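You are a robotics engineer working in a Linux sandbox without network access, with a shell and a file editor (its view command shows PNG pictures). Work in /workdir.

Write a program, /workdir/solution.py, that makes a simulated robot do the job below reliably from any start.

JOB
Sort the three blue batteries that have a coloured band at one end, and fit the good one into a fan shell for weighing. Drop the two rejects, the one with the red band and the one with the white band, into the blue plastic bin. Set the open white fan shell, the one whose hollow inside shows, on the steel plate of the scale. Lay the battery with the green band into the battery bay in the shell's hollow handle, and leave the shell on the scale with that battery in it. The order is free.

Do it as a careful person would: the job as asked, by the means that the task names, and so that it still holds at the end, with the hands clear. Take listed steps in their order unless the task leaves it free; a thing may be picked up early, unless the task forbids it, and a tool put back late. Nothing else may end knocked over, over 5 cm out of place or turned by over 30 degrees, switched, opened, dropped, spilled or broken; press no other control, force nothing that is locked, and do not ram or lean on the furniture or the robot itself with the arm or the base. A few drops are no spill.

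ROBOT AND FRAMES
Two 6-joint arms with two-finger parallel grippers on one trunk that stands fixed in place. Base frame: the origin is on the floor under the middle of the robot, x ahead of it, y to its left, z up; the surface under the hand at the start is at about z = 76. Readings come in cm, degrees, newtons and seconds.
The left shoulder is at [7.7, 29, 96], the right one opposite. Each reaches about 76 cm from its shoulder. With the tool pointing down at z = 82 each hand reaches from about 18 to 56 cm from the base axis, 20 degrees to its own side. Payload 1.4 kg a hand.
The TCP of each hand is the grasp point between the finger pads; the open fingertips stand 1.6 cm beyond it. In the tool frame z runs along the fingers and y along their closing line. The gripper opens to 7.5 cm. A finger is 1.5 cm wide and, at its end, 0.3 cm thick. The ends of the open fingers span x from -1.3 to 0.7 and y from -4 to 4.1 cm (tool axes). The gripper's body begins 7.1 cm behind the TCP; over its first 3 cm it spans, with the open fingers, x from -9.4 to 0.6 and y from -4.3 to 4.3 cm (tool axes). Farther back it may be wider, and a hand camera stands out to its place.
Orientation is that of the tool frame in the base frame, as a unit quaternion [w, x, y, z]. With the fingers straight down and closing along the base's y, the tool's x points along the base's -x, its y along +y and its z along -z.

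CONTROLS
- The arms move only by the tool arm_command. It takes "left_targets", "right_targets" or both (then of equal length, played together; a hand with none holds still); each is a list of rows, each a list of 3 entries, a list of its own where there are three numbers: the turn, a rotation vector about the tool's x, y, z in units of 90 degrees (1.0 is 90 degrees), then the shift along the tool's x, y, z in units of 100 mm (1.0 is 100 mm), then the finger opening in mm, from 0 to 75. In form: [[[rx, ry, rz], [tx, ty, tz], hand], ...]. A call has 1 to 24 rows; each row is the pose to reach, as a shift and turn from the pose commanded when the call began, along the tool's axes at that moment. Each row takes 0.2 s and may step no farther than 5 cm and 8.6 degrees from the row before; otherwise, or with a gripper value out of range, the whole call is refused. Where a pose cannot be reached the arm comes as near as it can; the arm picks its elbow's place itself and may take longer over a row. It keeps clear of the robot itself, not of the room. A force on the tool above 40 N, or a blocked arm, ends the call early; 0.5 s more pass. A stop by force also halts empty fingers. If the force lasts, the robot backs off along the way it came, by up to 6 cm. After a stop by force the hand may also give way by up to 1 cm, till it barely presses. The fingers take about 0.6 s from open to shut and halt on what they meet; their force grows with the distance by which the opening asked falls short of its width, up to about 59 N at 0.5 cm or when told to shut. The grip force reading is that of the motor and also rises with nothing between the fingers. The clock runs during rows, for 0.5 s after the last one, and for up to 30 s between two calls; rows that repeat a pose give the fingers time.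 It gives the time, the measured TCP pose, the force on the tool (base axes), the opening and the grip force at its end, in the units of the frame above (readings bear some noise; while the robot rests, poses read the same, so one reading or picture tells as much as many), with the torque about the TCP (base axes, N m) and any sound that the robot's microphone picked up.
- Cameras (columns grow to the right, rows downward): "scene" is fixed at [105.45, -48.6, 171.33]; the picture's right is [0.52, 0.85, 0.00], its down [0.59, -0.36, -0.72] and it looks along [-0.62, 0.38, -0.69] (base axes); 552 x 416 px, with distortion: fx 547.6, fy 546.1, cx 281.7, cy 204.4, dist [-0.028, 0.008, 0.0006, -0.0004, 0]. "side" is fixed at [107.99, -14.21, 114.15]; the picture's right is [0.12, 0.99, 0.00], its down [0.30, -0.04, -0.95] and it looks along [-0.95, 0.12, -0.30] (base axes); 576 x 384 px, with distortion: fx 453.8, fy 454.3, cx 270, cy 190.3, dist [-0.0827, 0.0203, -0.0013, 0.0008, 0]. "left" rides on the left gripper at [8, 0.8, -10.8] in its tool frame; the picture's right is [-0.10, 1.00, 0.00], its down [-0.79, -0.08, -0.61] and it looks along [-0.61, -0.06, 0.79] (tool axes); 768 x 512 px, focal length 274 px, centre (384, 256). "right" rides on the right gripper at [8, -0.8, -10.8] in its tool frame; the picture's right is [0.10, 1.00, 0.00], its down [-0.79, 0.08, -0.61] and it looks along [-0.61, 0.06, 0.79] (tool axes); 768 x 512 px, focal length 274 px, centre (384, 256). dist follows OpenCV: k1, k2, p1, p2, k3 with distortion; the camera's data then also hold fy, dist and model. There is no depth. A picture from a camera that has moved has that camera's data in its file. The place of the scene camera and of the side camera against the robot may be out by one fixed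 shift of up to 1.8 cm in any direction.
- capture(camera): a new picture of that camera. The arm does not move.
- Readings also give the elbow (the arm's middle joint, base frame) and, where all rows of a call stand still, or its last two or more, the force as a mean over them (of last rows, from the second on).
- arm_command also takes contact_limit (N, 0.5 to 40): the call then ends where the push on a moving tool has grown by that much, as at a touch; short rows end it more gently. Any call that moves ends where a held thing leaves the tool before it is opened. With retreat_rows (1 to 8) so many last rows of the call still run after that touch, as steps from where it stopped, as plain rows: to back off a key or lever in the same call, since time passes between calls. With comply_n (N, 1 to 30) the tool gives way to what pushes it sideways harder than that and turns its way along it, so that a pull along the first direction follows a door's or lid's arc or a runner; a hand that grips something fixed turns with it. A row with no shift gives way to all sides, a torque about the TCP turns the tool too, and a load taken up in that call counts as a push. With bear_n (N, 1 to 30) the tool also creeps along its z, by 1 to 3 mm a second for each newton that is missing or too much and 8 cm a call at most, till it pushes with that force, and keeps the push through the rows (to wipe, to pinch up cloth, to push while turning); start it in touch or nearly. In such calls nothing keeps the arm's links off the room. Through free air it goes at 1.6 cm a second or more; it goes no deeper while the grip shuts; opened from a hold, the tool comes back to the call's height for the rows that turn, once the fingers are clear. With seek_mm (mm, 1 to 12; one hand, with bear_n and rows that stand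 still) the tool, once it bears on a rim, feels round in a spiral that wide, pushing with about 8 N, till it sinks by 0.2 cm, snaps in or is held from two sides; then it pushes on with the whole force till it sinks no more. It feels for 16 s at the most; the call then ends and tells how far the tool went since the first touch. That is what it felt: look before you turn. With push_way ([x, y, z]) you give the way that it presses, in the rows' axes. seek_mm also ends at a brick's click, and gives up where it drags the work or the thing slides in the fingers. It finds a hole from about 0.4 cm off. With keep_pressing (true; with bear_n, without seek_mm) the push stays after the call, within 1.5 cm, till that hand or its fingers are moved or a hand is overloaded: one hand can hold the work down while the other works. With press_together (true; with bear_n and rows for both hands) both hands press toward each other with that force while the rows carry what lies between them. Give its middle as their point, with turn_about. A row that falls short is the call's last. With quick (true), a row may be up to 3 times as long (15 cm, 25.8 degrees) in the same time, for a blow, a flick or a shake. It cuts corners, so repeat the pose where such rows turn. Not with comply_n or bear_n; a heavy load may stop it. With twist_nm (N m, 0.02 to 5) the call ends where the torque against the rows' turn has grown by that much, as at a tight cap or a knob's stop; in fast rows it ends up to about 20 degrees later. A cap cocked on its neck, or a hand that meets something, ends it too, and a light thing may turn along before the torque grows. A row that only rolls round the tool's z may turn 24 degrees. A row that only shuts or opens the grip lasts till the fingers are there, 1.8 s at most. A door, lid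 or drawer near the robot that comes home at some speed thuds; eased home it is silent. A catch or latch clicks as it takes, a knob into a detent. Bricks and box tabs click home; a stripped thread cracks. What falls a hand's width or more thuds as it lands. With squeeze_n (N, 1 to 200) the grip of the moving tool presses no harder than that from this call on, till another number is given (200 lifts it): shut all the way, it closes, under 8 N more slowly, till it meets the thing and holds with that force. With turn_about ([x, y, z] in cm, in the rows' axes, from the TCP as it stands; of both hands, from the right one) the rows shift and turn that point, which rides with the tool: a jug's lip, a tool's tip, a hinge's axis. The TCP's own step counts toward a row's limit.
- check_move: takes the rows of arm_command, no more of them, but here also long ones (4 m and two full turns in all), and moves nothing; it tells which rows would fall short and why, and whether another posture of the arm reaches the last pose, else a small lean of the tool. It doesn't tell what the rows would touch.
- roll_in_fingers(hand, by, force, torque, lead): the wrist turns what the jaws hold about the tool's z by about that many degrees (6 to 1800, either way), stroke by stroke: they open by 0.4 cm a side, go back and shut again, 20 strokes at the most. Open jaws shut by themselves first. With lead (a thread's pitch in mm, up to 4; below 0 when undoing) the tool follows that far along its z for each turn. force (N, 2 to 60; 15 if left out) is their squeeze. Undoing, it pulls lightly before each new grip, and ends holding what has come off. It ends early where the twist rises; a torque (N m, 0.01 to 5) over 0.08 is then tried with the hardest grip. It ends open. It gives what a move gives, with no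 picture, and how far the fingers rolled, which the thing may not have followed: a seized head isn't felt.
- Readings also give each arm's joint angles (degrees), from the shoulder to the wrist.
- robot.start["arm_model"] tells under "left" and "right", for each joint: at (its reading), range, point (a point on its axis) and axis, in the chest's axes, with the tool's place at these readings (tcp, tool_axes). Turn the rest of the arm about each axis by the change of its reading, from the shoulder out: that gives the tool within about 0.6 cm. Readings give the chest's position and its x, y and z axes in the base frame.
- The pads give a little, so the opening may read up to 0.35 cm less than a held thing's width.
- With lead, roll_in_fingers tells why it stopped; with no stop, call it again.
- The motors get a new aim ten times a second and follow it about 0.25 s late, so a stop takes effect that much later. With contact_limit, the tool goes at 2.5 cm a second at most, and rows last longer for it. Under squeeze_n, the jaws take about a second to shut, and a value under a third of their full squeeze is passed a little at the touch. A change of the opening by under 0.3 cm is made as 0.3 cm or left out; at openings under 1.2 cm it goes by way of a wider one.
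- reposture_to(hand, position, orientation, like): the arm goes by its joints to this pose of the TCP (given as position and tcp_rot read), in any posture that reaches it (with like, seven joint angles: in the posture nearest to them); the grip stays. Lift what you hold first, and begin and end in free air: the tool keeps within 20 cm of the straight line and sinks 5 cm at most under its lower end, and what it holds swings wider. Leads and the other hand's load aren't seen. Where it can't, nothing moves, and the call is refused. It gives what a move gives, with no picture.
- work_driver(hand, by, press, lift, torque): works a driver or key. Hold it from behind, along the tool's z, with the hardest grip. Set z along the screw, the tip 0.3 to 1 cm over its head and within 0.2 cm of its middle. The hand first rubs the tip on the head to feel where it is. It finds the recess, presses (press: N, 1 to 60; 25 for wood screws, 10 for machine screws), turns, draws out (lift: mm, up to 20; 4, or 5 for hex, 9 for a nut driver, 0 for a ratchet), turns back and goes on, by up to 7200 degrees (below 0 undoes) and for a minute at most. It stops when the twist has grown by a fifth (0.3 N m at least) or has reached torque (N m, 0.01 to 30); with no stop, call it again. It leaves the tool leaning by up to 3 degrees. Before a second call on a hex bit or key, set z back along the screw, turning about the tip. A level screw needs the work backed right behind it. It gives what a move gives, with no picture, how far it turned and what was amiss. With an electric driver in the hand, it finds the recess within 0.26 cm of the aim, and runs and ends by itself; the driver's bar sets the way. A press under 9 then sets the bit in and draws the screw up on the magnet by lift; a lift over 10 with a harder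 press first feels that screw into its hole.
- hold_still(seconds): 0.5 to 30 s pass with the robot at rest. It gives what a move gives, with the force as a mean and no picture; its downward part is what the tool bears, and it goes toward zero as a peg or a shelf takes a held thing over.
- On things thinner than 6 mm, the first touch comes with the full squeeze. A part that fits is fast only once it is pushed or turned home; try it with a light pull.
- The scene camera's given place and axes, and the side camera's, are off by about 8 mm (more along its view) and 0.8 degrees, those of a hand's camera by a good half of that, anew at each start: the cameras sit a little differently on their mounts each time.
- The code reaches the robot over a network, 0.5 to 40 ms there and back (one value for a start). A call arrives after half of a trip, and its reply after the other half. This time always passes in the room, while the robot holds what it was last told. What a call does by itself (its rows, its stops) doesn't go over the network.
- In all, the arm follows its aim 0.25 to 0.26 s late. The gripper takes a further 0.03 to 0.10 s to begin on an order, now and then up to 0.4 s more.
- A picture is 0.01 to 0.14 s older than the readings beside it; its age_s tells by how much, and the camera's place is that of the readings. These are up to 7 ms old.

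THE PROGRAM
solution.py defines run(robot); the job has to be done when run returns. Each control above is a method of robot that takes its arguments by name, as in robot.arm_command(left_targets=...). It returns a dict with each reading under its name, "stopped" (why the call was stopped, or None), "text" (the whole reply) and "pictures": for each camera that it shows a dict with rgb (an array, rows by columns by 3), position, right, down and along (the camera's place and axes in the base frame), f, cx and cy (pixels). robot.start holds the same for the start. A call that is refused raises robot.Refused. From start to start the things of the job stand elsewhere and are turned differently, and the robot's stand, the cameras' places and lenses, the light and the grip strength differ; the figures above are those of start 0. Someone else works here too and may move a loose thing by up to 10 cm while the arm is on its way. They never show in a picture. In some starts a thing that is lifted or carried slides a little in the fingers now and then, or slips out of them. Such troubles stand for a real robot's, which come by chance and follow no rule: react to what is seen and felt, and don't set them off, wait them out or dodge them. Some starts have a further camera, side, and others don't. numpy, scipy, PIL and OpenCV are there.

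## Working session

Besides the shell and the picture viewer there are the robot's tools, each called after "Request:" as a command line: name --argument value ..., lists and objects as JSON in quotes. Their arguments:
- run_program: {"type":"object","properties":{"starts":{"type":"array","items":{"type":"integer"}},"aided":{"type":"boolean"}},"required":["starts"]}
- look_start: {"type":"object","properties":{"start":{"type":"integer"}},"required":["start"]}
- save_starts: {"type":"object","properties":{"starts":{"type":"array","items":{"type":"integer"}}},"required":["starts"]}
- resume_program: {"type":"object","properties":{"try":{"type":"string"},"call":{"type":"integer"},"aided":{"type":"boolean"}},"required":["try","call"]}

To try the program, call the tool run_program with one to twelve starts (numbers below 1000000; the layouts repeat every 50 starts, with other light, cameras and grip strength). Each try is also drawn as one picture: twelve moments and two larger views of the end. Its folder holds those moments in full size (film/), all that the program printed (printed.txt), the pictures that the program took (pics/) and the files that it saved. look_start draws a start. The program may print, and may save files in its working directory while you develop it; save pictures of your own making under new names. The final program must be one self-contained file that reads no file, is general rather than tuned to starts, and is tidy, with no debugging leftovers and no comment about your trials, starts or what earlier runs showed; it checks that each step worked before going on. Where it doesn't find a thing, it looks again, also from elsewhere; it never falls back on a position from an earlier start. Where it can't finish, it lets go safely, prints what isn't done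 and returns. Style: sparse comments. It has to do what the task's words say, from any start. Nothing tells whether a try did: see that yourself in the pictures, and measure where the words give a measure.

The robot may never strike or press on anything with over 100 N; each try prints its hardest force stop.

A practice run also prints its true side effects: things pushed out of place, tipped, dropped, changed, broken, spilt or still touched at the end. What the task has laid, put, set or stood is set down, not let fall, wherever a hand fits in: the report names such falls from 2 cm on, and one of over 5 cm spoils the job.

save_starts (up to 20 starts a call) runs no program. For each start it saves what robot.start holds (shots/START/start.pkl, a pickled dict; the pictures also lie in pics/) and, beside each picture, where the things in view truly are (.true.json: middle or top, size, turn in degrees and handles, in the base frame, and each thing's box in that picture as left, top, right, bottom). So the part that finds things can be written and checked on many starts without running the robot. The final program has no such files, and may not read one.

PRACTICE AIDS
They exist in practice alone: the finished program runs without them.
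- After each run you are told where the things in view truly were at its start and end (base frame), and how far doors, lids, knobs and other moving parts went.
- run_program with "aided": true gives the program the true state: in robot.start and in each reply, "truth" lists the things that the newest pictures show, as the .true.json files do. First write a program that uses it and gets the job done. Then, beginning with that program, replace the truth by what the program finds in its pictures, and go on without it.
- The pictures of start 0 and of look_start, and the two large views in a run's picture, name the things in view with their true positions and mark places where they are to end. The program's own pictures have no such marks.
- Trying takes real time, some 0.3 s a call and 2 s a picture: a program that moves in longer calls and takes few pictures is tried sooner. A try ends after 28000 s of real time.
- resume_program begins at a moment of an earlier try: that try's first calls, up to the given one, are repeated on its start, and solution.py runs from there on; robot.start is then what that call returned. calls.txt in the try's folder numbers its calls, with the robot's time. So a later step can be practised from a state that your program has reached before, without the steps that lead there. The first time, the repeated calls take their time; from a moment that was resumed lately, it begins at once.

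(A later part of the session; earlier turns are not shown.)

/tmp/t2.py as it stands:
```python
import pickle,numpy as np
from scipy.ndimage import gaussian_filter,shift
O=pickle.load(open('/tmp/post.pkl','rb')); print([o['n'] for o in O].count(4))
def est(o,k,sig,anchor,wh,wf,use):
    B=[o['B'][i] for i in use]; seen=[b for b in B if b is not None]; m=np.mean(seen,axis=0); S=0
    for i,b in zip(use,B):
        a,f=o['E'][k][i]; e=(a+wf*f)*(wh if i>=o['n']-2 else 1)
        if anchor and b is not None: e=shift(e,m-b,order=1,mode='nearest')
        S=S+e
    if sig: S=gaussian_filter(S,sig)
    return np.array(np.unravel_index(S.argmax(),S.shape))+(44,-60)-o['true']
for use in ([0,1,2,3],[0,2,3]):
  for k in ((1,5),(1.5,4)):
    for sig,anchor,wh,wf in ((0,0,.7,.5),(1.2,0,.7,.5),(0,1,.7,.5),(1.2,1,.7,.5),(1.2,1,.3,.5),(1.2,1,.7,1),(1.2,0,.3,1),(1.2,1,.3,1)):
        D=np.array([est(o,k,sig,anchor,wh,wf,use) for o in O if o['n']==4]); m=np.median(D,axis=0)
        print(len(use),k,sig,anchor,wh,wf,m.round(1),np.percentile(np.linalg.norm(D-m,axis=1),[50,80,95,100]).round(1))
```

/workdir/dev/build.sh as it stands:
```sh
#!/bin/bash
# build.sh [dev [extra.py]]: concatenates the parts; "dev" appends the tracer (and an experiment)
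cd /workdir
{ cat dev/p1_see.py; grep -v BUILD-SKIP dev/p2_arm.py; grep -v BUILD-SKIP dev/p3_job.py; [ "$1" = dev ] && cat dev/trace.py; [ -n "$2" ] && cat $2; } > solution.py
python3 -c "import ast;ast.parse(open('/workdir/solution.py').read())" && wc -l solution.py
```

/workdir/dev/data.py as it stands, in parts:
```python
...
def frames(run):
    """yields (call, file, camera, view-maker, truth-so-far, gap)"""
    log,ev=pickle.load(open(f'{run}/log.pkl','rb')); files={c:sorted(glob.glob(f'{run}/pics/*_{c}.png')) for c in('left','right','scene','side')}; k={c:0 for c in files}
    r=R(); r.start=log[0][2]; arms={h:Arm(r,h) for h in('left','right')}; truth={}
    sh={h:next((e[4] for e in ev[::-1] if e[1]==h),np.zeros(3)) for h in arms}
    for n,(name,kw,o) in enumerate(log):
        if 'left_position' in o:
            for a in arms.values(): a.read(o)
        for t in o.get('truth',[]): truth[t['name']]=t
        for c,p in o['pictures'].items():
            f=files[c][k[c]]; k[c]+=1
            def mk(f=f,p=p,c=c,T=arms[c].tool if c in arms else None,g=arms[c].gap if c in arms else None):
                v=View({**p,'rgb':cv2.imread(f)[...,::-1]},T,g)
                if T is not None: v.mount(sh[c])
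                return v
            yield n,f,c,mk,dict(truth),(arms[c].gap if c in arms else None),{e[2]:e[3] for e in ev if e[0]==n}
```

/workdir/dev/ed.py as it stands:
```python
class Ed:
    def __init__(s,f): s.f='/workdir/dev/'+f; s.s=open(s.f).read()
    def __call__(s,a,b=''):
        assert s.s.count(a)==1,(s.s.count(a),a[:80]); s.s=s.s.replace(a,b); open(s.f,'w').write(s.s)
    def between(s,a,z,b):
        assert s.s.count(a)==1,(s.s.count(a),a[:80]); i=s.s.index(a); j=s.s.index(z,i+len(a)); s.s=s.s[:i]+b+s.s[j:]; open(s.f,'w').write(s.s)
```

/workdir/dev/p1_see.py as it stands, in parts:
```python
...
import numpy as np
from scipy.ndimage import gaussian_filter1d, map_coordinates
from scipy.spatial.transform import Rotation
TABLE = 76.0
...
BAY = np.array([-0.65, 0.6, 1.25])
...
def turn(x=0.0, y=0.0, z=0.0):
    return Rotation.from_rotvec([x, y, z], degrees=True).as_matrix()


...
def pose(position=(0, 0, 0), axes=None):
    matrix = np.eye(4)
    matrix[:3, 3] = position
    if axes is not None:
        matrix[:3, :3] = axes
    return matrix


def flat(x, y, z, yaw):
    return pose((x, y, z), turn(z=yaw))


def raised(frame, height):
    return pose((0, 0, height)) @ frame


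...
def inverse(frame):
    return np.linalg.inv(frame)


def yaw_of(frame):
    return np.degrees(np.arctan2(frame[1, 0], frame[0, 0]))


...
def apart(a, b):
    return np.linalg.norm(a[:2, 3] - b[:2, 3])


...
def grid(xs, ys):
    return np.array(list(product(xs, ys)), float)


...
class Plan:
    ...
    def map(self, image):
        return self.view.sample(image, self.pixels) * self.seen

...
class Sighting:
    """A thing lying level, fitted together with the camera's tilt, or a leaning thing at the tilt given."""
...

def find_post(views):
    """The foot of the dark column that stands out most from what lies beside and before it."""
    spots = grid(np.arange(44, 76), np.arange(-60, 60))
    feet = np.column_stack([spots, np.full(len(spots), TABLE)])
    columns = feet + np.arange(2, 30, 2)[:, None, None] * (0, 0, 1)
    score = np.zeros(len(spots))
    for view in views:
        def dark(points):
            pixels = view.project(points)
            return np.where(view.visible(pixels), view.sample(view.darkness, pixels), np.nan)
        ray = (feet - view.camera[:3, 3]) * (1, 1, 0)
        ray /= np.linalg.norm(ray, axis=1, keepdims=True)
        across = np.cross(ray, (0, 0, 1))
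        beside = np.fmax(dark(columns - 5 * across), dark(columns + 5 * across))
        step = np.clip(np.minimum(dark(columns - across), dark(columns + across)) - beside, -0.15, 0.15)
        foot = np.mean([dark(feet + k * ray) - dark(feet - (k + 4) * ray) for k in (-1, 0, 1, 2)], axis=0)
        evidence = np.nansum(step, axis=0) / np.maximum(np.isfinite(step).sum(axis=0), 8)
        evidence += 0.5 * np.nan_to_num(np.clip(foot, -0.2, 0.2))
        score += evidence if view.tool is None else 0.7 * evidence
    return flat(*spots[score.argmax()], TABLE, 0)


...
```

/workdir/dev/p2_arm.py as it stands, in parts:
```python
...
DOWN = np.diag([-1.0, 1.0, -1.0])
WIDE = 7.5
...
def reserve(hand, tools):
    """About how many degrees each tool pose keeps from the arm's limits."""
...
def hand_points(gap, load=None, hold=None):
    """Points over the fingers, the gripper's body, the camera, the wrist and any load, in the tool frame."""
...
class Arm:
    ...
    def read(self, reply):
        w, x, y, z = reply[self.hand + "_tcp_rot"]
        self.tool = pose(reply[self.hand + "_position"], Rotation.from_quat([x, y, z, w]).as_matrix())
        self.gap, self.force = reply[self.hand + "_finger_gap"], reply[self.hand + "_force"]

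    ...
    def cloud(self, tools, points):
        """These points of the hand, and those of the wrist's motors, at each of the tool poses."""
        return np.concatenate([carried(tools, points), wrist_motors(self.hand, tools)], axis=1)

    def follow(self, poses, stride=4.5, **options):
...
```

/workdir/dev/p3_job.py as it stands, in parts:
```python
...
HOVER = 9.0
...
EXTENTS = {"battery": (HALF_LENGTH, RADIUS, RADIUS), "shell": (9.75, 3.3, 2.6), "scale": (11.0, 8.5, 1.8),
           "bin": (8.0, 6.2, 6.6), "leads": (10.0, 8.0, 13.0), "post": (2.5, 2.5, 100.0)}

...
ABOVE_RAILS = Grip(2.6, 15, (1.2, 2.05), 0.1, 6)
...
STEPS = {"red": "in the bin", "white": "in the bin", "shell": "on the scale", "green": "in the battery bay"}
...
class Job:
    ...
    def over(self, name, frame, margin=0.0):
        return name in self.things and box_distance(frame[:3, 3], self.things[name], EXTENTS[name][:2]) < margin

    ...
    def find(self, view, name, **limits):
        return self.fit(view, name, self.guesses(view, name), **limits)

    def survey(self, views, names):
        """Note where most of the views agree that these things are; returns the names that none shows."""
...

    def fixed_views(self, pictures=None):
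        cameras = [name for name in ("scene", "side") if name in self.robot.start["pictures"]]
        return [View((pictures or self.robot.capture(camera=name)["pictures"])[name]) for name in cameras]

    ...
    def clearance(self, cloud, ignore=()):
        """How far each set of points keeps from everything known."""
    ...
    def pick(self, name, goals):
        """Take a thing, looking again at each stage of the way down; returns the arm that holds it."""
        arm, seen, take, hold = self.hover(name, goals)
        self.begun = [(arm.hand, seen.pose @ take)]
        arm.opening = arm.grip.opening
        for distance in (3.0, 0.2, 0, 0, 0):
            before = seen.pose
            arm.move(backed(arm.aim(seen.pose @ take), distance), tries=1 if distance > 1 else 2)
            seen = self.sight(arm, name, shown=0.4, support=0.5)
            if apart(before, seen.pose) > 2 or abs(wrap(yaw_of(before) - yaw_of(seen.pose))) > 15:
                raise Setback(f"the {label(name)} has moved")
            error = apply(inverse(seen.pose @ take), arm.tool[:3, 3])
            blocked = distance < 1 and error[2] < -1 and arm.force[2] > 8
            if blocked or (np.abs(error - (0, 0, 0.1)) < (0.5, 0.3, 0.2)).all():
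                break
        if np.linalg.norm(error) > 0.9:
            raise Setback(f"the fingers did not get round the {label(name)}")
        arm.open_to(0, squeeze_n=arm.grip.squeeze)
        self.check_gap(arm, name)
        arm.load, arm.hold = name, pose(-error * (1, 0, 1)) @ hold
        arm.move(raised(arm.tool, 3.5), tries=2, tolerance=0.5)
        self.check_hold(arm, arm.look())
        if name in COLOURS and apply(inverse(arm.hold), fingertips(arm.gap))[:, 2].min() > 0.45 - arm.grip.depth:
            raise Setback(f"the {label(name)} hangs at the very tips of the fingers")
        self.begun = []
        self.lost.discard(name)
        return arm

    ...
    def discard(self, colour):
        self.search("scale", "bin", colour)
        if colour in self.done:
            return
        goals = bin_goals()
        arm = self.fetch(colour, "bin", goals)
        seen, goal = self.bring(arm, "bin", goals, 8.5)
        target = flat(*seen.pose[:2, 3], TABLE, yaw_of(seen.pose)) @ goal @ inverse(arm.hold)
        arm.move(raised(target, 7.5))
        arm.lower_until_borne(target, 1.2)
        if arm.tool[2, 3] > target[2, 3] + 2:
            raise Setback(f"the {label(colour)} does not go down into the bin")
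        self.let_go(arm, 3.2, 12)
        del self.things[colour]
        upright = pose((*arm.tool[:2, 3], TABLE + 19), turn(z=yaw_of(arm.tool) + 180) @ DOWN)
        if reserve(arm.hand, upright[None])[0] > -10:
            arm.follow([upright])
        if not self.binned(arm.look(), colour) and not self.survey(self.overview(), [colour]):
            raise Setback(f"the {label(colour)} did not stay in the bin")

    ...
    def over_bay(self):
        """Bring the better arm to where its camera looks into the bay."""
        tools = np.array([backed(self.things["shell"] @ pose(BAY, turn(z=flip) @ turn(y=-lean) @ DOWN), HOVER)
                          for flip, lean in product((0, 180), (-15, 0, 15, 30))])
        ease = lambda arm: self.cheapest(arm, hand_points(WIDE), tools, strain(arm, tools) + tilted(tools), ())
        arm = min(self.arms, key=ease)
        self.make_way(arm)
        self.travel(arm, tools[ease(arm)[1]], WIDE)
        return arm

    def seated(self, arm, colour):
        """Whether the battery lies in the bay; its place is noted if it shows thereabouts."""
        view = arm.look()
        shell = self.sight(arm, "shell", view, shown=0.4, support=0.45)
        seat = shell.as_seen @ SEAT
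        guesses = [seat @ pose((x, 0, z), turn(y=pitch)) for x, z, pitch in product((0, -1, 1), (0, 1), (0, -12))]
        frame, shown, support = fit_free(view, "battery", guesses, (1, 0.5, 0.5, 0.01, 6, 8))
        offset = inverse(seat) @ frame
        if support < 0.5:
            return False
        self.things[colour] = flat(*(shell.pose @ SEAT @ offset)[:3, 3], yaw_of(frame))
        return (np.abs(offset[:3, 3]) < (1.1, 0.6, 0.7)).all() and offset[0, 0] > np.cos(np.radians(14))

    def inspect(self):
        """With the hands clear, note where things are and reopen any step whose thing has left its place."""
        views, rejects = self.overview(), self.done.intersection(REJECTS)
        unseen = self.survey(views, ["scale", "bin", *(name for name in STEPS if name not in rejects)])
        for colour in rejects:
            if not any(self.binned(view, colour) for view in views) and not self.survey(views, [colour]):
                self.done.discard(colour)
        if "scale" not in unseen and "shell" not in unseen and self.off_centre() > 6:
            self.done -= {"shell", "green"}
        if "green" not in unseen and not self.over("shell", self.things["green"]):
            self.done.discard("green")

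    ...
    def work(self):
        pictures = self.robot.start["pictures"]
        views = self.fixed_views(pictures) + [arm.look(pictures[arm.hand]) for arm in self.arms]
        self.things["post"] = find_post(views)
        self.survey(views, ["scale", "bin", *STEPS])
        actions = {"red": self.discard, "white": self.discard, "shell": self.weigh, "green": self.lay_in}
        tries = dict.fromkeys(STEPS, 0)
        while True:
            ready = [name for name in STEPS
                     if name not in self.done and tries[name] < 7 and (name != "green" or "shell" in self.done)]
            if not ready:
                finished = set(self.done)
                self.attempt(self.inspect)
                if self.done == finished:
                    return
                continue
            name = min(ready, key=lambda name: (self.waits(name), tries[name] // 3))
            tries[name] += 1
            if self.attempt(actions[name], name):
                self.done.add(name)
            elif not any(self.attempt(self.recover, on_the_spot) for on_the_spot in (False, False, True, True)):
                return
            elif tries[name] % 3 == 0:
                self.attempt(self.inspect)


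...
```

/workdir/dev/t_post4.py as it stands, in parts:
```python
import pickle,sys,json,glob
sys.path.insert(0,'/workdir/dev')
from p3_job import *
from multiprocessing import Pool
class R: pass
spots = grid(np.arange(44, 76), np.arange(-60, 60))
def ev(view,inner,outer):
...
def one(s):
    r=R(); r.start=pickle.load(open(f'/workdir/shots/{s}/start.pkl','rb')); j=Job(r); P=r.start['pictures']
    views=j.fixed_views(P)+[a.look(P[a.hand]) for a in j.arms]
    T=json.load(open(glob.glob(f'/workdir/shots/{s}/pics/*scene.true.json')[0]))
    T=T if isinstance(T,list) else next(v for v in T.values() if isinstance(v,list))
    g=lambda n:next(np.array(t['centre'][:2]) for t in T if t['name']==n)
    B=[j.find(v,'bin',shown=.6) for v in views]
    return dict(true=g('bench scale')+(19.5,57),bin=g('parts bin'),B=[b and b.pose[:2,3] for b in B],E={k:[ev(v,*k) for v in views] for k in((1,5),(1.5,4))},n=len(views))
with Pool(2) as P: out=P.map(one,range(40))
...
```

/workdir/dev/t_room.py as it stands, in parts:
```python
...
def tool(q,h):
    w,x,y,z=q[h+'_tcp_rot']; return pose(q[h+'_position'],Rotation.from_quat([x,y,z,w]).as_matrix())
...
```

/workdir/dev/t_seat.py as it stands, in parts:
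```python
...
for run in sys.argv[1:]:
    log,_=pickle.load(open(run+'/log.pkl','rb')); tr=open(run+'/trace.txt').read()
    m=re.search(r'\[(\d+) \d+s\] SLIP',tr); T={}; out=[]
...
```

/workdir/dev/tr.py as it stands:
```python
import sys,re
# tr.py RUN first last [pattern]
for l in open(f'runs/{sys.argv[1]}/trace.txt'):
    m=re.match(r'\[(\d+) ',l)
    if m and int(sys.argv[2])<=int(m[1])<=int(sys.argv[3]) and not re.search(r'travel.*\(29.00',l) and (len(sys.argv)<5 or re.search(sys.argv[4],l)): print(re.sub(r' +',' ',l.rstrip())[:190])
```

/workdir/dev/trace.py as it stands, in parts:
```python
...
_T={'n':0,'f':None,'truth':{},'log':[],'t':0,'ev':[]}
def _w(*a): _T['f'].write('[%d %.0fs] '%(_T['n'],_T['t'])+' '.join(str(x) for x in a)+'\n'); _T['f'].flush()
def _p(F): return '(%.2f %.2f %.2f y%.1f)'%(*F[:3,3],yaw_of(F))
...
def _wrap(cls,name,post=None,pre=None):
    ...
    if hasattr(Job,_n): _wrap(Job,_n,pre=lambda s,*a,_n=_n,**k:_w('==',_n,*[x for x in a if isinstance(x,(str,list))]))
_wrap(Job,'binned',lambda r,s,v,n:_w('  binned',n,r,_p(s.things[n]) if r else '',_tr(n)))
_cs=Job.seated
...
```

```bash
cd /workdir; n=0; m=""; for d in runs/*; do if ls $d/pics/000_side.png >/dev/null 2>&1; then n=$((n+1)); else m="$m ${d#runs/}"; fi; done; echo with side: $n; echo without: $m; ls shots/*/pics/*side.png | wc -l; cat > /tmp/t3.py <<'EOF'
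exec(open('/tmp/t2.py').read().split('for use in')[0])
for i,o in enumerate(O):
    d=est(o,(1,5),0,1,.5,.5,[0,2,3])
    if np.linalg.norm(d)>3.5: print(i,d,[None if b is None else (b-o['bin']).round(1).tolist() for b in o['B']])
EOF
python3 /tmp/t3.py
```

```text
with side: 116
without: 010_start0 011_start0 012_start0 013_start0 016_start30 019_start67
40
40
30 [ 16.5 -45. ] [[0.4, -0.2], [0.9, -0.2], [-2.4, -2.7], [0.7, -1.9]]
38 [ 5.5 -2. ] [[0.8, 0.7], [0.7, -1.0], [-1.8, 1.0], [0.9, -1.1]]
```

```bash
cd /workdir; cat > dev/t_post5.py <<'EOF'
import sys; sys.path.insert(0,'/workdir/dev')
from data import *
from multiprocessing import Pool
exec(open('/workdir/dev/t_post4.py').read().split('class R: pass')[1].split('def one')[0])
def one(run):
    log,_=pickle.load(open(run+'/log.pkl','rb')); r=R(); r.start=log[0][2]; j=Job(r)
    tr=open(run+'/trace.txt').read().split('\n'); import re
    stop=next(int(l[1:l.find(' ')]) for l in tr if '== bring bin' in l)
    hov=[int(a[1:a.find(' ')]) for a,b in zip(tr[1:],tr) if ' sight ' in a and ' travel' in b]
    E=[]; V=[]
    for n,f,c,mk,T,gap,evs in frames(run):
        if n>stop: break
        if n==0: V.append((c,mk())); T0=T
        elif n in hov and 'battery' in evs:
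            v=mk(); a=evs['battery']; s=Sighting(v,'battery',flat(*a[:3,3],yaw_of(a)))
            v.camera=raised(s.pose,76.9-s.pose[2,3])@inverse(s.as_seen)@v.camera; E.append(('hover',ev(v,1,5)))
    j.survey([v for c,v in V],['bin'])
    for c,v in V:
        s=j.find(v,'bin',shown=.6)
        if s and apart(s.pose,j.things['bin'])<6: v.camera=pose(j.things['bin'][:3,3]-s.pose[:3,3])@s.pose@inverse(s.as_seen)@v.camera
        E.append((c,ev(v,1,5)))
    return run[14:],np.array(T0['bench scale']['centre'][:2])+(19.5,57),E
runs=sorted(sum((glob.glob(f'/workdir/runs/{a}_start*') for a in ('020','022','024','025','026','017')),[]))
with Pool(2) as P: out=P.map(one,runs)
pickle.dump(out,open('/tmp/post5.pkl','wb'))
EOF
export OMP_NUM_THREADS=1; time python3 dev/t_post5.py
cat > /tmp/t5.py <<'EOF'
import pickle,numpy as np
from scipy.ndimage import gaussian_filter
O=pickle.load(open('/tmp/post5.pkl','rb')); print(len(O))
for side in (1,0):
  for wh,wv,sig,wf in ((.7,0,0,.5),(.7,0,.8,.5),(.4,0,.8,.5),(.7,.7,0,.5),(.7,.7,.8,.5),(.4,.7,.8,.5),(.4,.4,.8,.5),(.4,1,.8,.5),(.4,.7,.8,.25),(.7,.7,.8,.25),(.7,0,.8,.25)):
    W=dict(scene=1,side=side,left=wh,right=wh,hover=wv); D=[]
    for run,true,E in O:
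        S=sum(W[c]*(a+wf*f) for c,(a,f) in E); S=gaussian_filter(S,sig) if sig else S
        D.append(np.array(np.unravel_index(S.argmax(),S.shape))+(44,-60)-true)
    D=np.array(D); m=np.median(D,axis=0); print(side,wh,wv,sig,wf,m.round(1),np.percentile(np.linalg.norm(D-m,axis=1),[50,80,95,100]).round(1))
EOF
python3 /tmp/t5.py
```

```text
56
1 0.7 0 0 0.5 [0.5 0. ] [1.4 2.2 3.6 5.8]
1 0.7 0 0.8 0.5 [0.5 0. ] [ 1.   2.   2.7 21. ]
1 0.4 0 0.8 0.5 [0.5 0. ] [ 1.   2.   2.5 21. ]
1 0.7 0.7 0 0.5 [ 0.5 -0.5] [1.3 2.5 4.  6.3]
1 0.7 0.7 0.8 0.5 [0.5 0. ] [1.  2.  2.2 8.1]
1 0.4 0.7 0.8 0.5 [0.5 0. ] [ 1.   2.   2.5 21. ]
1 0.4 0.4 0.8 0.5 [0.5 0. ] [ 1.   2.   2.5 21. ]
1 0.4 1 0.8 0.5 [0.5 0. ] [1.  2.  2.4 3.2]
1 0.4 0.7 0.8 0.25 [ 0.5 -0.5] [1.1 1.8 2.5 3.6]
1 0.7 0.7 0.8 0.25 [0. 0.] [1.1 1.8 2.5 3.2]
1 0.7 0 0.8 0.25 [0. 0.] [ 1.1  1.8  2.5 21.1]
0 0.7 0 0 0.5 [-0.5  0. ] [ 2.   3.2  7.4 11.7]
0 0.7 0 0.8 0.5 [-0.5  0. ] [ 1.4  2.2  4.8 11.7]
0 0.4 0 0.8 0.5 [0. 0.] [1.1 2.1 3.7 9. ]
0 0.7 0.7 0 0.5 [ 0.  -0.5] [ 1.6  2.9  5.9 12.3]
0 0.7 0.7 0.8 0.5 [0. 0.] [1.5 2.5 3.7 9. ]
0 0.4 0.7 0.8 0.5 [0.5 0. ] [1.4 2.2 4.4 9.4]
0 0.4 0.4 0.8 0.5 [0.5 0. ] [1.4 2.2 4.1 9.4]
0 0.4 1 0.8 0.5 [ 0.5 -1. ] [ 1.4  2.2  5.7 10. ]
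0 0.4 0.7 0.8 0.25 [0.5 0. ] [1.4 2.2 4.  6.3]
0 0.7 0.7 0.8 0.25 [0.5 0. ] [ 1.4  2.2  4.1 21.2]
0 0.7 0 0.8 0.25 [0. 0.] [ 1.5  2.5  5.3 21.1]
real	0m19.525s
user	0m37.209s
sys	0m0.631s
```

```bash
cd /workdir; cat > /tmp/t6.py <<'EOF'
import pickle,numpy as np,cv2
from scipy.ndimage import gaussian_filter
O=pickle.load(open('/tmp/post5.pkl','rb')); rows=[]
for run,true,E in O:
    ds=[]
    for side in (1,0):
        W=dict(scene=1,side=side,left=.5,right=.5,hover=0)
        S=gaussian_filter(sum(W[c]*(a+.4*f) for c,(a,f) in E),.8); ds.append(np.array(np.unravel_index(S.argmax(),S.shape))+(44,-60)-true)
    if np.linalg.norm(ds,axis=1).max()>3.5:
        print(run,ds,true)
        ims=[np.vstack([a,.5*f]) for c,(a,f) in E if c in('scene','side','left')]+[np.vstack([S,S*0])]
        ims=[cv2.resize(np.clip(128+700*i[:,60:],0,255).astype(np.uint8),None,fx=4,fy=4,interpolation=0) for i in ims]
        ims=[cv2.circle(cv2.cvtColor(i,8),(int((true[1]+.5)*4),int((true[0]-43.5)*4)),4,(0,0,255),1) for i in ims]; rows.append(np.hstack(ims))
cv2.imwrite('dev/a.png',np.vstack(rows[:4])); print([c for c,_ in E])
EOF
python3 /tmp/t6.py
```

```text
020_start67 [array([-0.5, -1. ]), array([-4.5,  1. ])] [65.5 35. ]
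020_start68 [array([-1.5,  1. ]), array([-3.5,  1. ])] [60.5 30. ]
020_start71 [array([-0.5,  3. ]), array([-0.5,  4. ])] [60.5 40. ]
020_start76 [array([ 1.5, 21. ]), array([-0.5,  0. ])] [60.5 30. ]
['hover', 'scene', 'right', 'left', 'side']
```

View /workdir/dev/a.png

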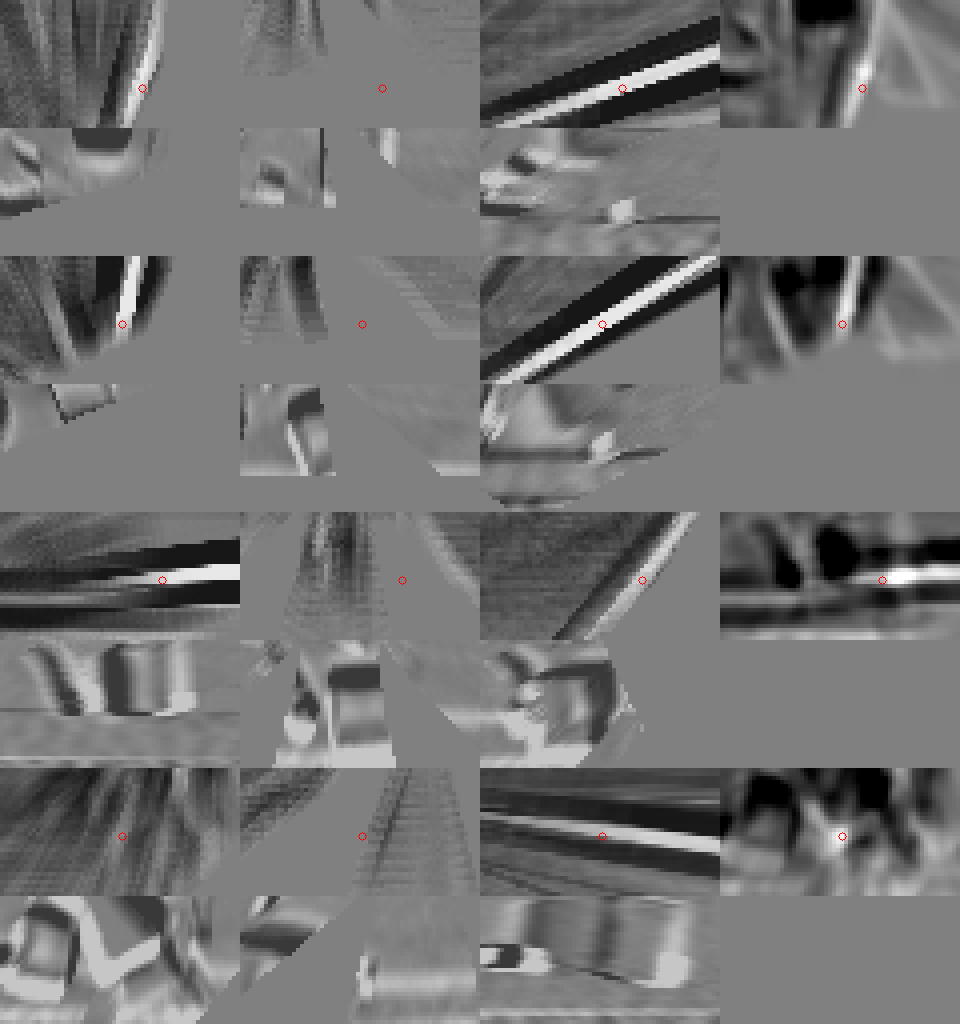

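```bash
cd /workdir; cat > /tmp/t5.py <<'EOF'
import pickle,numpy as np
from scipy.ndimage import gaussian_filter
O=pickle.load(open('/tmp/post5.pkl','rb'))
B=[next(t['centre'][:2] for t in pickle.load(open(f'runs/{r}/log.pkl','rb'))[0][0][2]['truth'] if t['name']=='parts bin') for r,_,_ in O]
O4=pickle.load(open('/tmp/post.pkl','rb'))
from scipy.ndimage import shift
for o in O4:
    m=np.mean([b for b in o['B'] if b is not None],axis=0)
    O.append(('s',o['true'],[(c,[e if b is None else shift(e,m-b,order=1,mode='nearest') for e in E]) for c,E,b in zip(('scene','side','left','right'),o['E'][(1,5)],o['B'])])); B.append(m)
X,Y=np.meshgrid(np.arange(44,76),np.arange(-60,60),indexing='ij')
print(np.percentile([np.linalg.norm(o[1]-b) for o,b in zip(O,B)],[0,50,100]))
for side in (1,0):
  for wh,wv,sig,wf,lam in ((.5,0,.8,.4,0),(.5,0,.8,.4,.001),(.5,0,.8,.4,.002),(.5,0,.8,.4,.004),(.5,0,.8,.25,.002),(.5,.7,.8,.4,.002),(.5,.7,.8,.25,.002),(.3,0,.8,.4,.002),(.3,0,1.2,.4,.002)):
    W=dict(scene=1,side=side,left=wh,right=wh,hover=wv); D=[]
    for (run,true,E),b in zip(O,B):
        S=gaussian_filter(sum(W[c]*(a+wf*f) for c,(a,f) in E),sig); d=np.hypot(X-b[0],Y-b[1]); S-=lam*np.clip(d,12,50)+(d<8)
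        D.append(np.array(np.unravel_index(S.argmax(),S.shape))+(44,-60)-true)
    D=np.array(D); m=np.median(D,axis=0); print(side,wh,wv,sig,wf,lam,m.round(1),np.percentile(np.linalg.norm(D-m,axis=1),[50,80,95,98,100]).round(1))
EOF
python3 /tmp/t5.py
```

```text
[ 9.4894317  15.39682297 23.75605559]
1 0.5 0 0.8 0.4 0 [0.5 0. ] [ 1.   2.   2.2  3.2 21. ]
1 0.5 0 0.8 0.4 0.001 [0. 0.] [ 1.1  1.8  2.5  3.1 21.1]
1 0.5 0 0.8 0.4 0.002 [0. 0.] [ 1.1  1.8  2.5  3.1 21.1]
1 0.5 0 0.8 0.4 0.004 [-0.5  0. ] [1.  1.4 2.8 2.8 3. ]
1 0.5 0 0.8 0.25 0.002 [-0.5  0. ] [ 1.   1.4  2.8  3.  21.1]
1 0.5 0.7 0.8 0.4 0.002 [0. 0.] [1.1 1.8 2.5 2.6 3.2]
1 0.5 0.7 0.8 0.25 0.002 [-0.5  0. ] [1.  2.  2.8 2.8 3. ]
1 0.3 0 0.8 0.4 0.002 [0.5 0. ] [ 1.   2.   2.2  2.9 21. ]
1 0.3 0 1.2 0.4 0.002 [-0.5  0. ] [ 1.   1.4  2.8  3.  21.1]
0 0.5 0 0.8 0.4 0 [0. 0.] [ 1.1  2.1  3.6  4.7 52.7]
0 0.5 0 0.8 0.4 0.001 [0. 0.] [ 1.1  2.1  3.7  6.  52.7]
0 0.5 0 0.8 0.4 0.002 [-0.5  0. ] [ 1.4  2.2  4.   6.4 12. ]
0 0.5 0 0.8 0.4 0.004 [-0.5  0. ] [1.4 2.2 4.  6.4 9.8]
0 0.5 0 0.8 0.25 0.002 [-0.5  0. ] [ 1.4  2.2  4.   6.4 12. ]
0 0.5 0.7 0.8 0.4 0.002 [-0.5  0. ] [ 1.4  2.2  4.   5.5 12. ]
0 0.5 0.7 0.8 0.25 0.002 [0. 0.] [ 1.1  2.1  3.6  4.7 12.4]
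0 0.3 0 0.8 0.4 0.002 [-0.5  0. ] [ 1.4  2.2  4.1  7.6 12. ]
0 0.3 0 1.2 0.4 0.002 [-0.5  0. ] [ 1.4  2.2  4.1  7.6 12. ]
```

```bash
cd /workdir; cat runs/02[0-7]_start*/trace.txt | grep -E ' seat (True )?\[' | python3 -c "
import sys,re,numpy as np
R=[]
for l in sys.stdin:
    a=[eval(x) for x in re.findall(r'\[[-\d., ]+\]',l)]; R.append((a[3][2],a[0][2],a[1][1],a[1][2],a[0][1]))
for z in sorted({r[0] for r in R}):
    D=np.array([r[1:] for r in R if r[0]==z]); print(z,len(D),'z',D[:,0].min(),D[:,0].max(),'yaw',D[:,1].min(),D[:,1].max(),'pitch',D[:,2].min(),D[:,2].max(),'y',D[:,3].min(),D[:,3].max())
"; python3 dev/tr.py 027_start117 128 142 | cut -c1-200 | head -24
```

```text
78.9 45 z -0.11 0.34 yaw -0.01 0.09 pitch -0.06 0.12 y -0.28 0.29
79.0 3 z 0.21 0.38 yaw -0.04 0.03 pitch -0.03 -0.03 y 0.16 0.2
79.1 6 z 0.19 0.52 yaw -0.02 0.02 pitch -0.03 0.05 y 0.12 0.28
79.3 1 z 0.33 0.33 yaw -0.14 -0.14 pitch 0.12 0.12 y -0.23 -0.23
[128 172s] grip 0 gap 0.0
[128 172s] SETBACK in lay_in : test release
[128 172s] == recover
[130 175s] grip 1.0 gap 1.0
[131 176s] grip 7.5 gap 7.48
[131 176s] == lay_in green
[131 176s] == overview
[136 181s] survey [('green', '(46.66 -19.20 78.70 y108.2)')] missing []
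[136 181s] SETBACK in travel : the left arm cannot reach that pose
[136 181s] == recover
[137 184s] == lay_in green
[137 184s] SETBACK in travel : the left arm cannot reach that pose
[137 184s] == recover
[138 186s] == inspect
[138 186s] == overview
[142 186s] survey [('scale', '(45.70 -22.76 76.00 y0.1)'), ('bin', '(44.36 25.61 76.00 y-1.2)'), ('shell', '(47.02 -22.94 77.80 y-78.9)'), ('green', '(46.71 -19.14 78.70 y108.4)')] missing [
[142 186s] binned white True (40.75 28.75 77.50 y0.0) TRUE [42.2, 28.7, 77.3] y-5.0 t92
[142 186s] binned red True (43.75 25.25 77.50 y20.0) TRUE [45.1, 25.6, 77.3] y28.0 t10
[142 186s] == lay_in green
```

```bash
cd /workdir/dev; cat > /tmp/e3.py <<'EOF'
from ed import Ed
e=Ed('p1_see.py')
e('from scipy.ndimage import gaussian_filter1d, map_coordinates','from scipy.ndimage import gaussian_filter, gaussian_filter1d, map_coordinates')
e('''def find_post(views):
    """The foot of the dark column that stands out most from what lies beside and before it."""
    spots = grid(np.arange(44, 76), np.arange(-60, 60))
''','''def find_post(views, near=None):
    """The foot of the dark column that stands out most; in doubt, of the one that is in the way near this pose."""
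    xs, ys = np.arange(44, 76), np.arange(-60, 60)
    spots = grid(xs, ys)
''')
e('''        evidence += 0.5 * np.nan_to_num(np.clip(foot, -0.2, 0.2))
        score += evidence if view.tool is None else 0.7 * evidence
''','''        evidence += 0.4 * np.nan_to_num(np.clip(foot, -0.2, 0.2))
        score += evidence if view.tool is None else 0.5 * evidence
    score = gaussian_filter(score.reshape(len(xs), len(ys)), 0.8).ravel()
    if near is not None:
        distances = np.linalg.norm(spots - near[:2, 3], axis=1)
        score -= 0.004 * np.clip(distances, 12, 50) + (distances < 8)
''')
e=Ed('p3_job.py')
e('"post": (2.5, 2.5, 100.0)}','"post": (4.0, 4.0, 100.0)}')
e('''    def fixed_views(self''','''    def note_post(self, views):
        """Find the post, once each view is brought into line with the others by where it shows the bin."""
        agreed = self.things.get("bin")
        for view in views if agreed is not None else ():
            seen = self.find(view, "bin", shown=0.6)
            if seen and apart(seen.pose, agreed) < 6:
                view.camera = pose(agreed[:3, 3] - seen.pose[:3, 3]) @ seen.pose @ inverse(seen.as_seen) @ view.camera
        self.things["post"] = find_post(views, agreed)

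    def fixed_views(self''')
e('''        self.things["post"] = find_post(views)
        self.survey(views, ["scale", "bin", *STEPS])
''','''        self.survey(views, ["scale", "bin", *STEPS])
        self.note_post(views)
''')
e('''        upright = pose((*arm.tool[:2, 3], TABLE + 19), turn(z=yaw_of(arm.tool) + 180) @ DOWN)
        if reserve(arm.hand, upright[None])[0] > -10:
            arm.follow([upright])
''','''        x, y = arm.tool[:2, 3]
        uprights = np.array([flat(x - back, y, TABLE + 19, yaw_of(arm.tool) + 180) @ pose(axes=DOWN) for back in (0, 3, 6)])
        free = (reserve(arm.hand, uprights) > -10) & (self.clearance(arm.cloud(uprights, hand_points(WIDE))) > 0.6)
        if free.any():
            arm.follow([uprights[free.argmax()]])
''')
e('''        for distance in (3.0, 0.2, 0, 0, 0):''','''        for distance in (3.0, 1.5, 0.2, 0, 0, 0) if arm.grip is ABOVE_RAILS else (3.0, 0.2, 0, 0, 0):''')
e('tries=1 if distance > 1 else 2','tries=1 if distance > 2 else 2')
e('''pose(BAY, turn(z=flip) @ turn(y=-lean) @ DOWN), HOVER)
                          for flip, lean in product((0, 180), (-15, 0, 15, 30))])''','''pose(BAY, turn(x=side) @ turn(y=lean) @ turn(z=flip) @ DOWN), HOVER)
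                          for side, lean, flip in product(range(-24, 25, 8), (-15, 0, 15), (0, 180))])''')
e('np.cos(np.radians(14))','np.cos(np.radians(10))')
e('not self.over("shell", self.things["green"]):','not self.over("shell", self.things["green"], 4):')
e=Ed('trace.py')
e("_wrap(Job,'binned'","_wrap(Job,'note_post',lambda r,s,v:_w('post',_p(s.things['post']),'true',np.add(_T['truth'].get('bench scale',{'centre':[0,0]})['centre'][:2],(19.5,57))))\n_wrap(Job,'binned'")
EOF
PYTHONPATH=. python3 /tmp/e3.py; cd ..; cat > dev/x_noside.py <<'EOF'

_run0=_run
def _run(robot):
    robot.start['pictures'].pop('side',None)
    _run0(robot)
EOF
dev/build.sh dev dev/x_noside.py
```

```text
1406 solution.py
```

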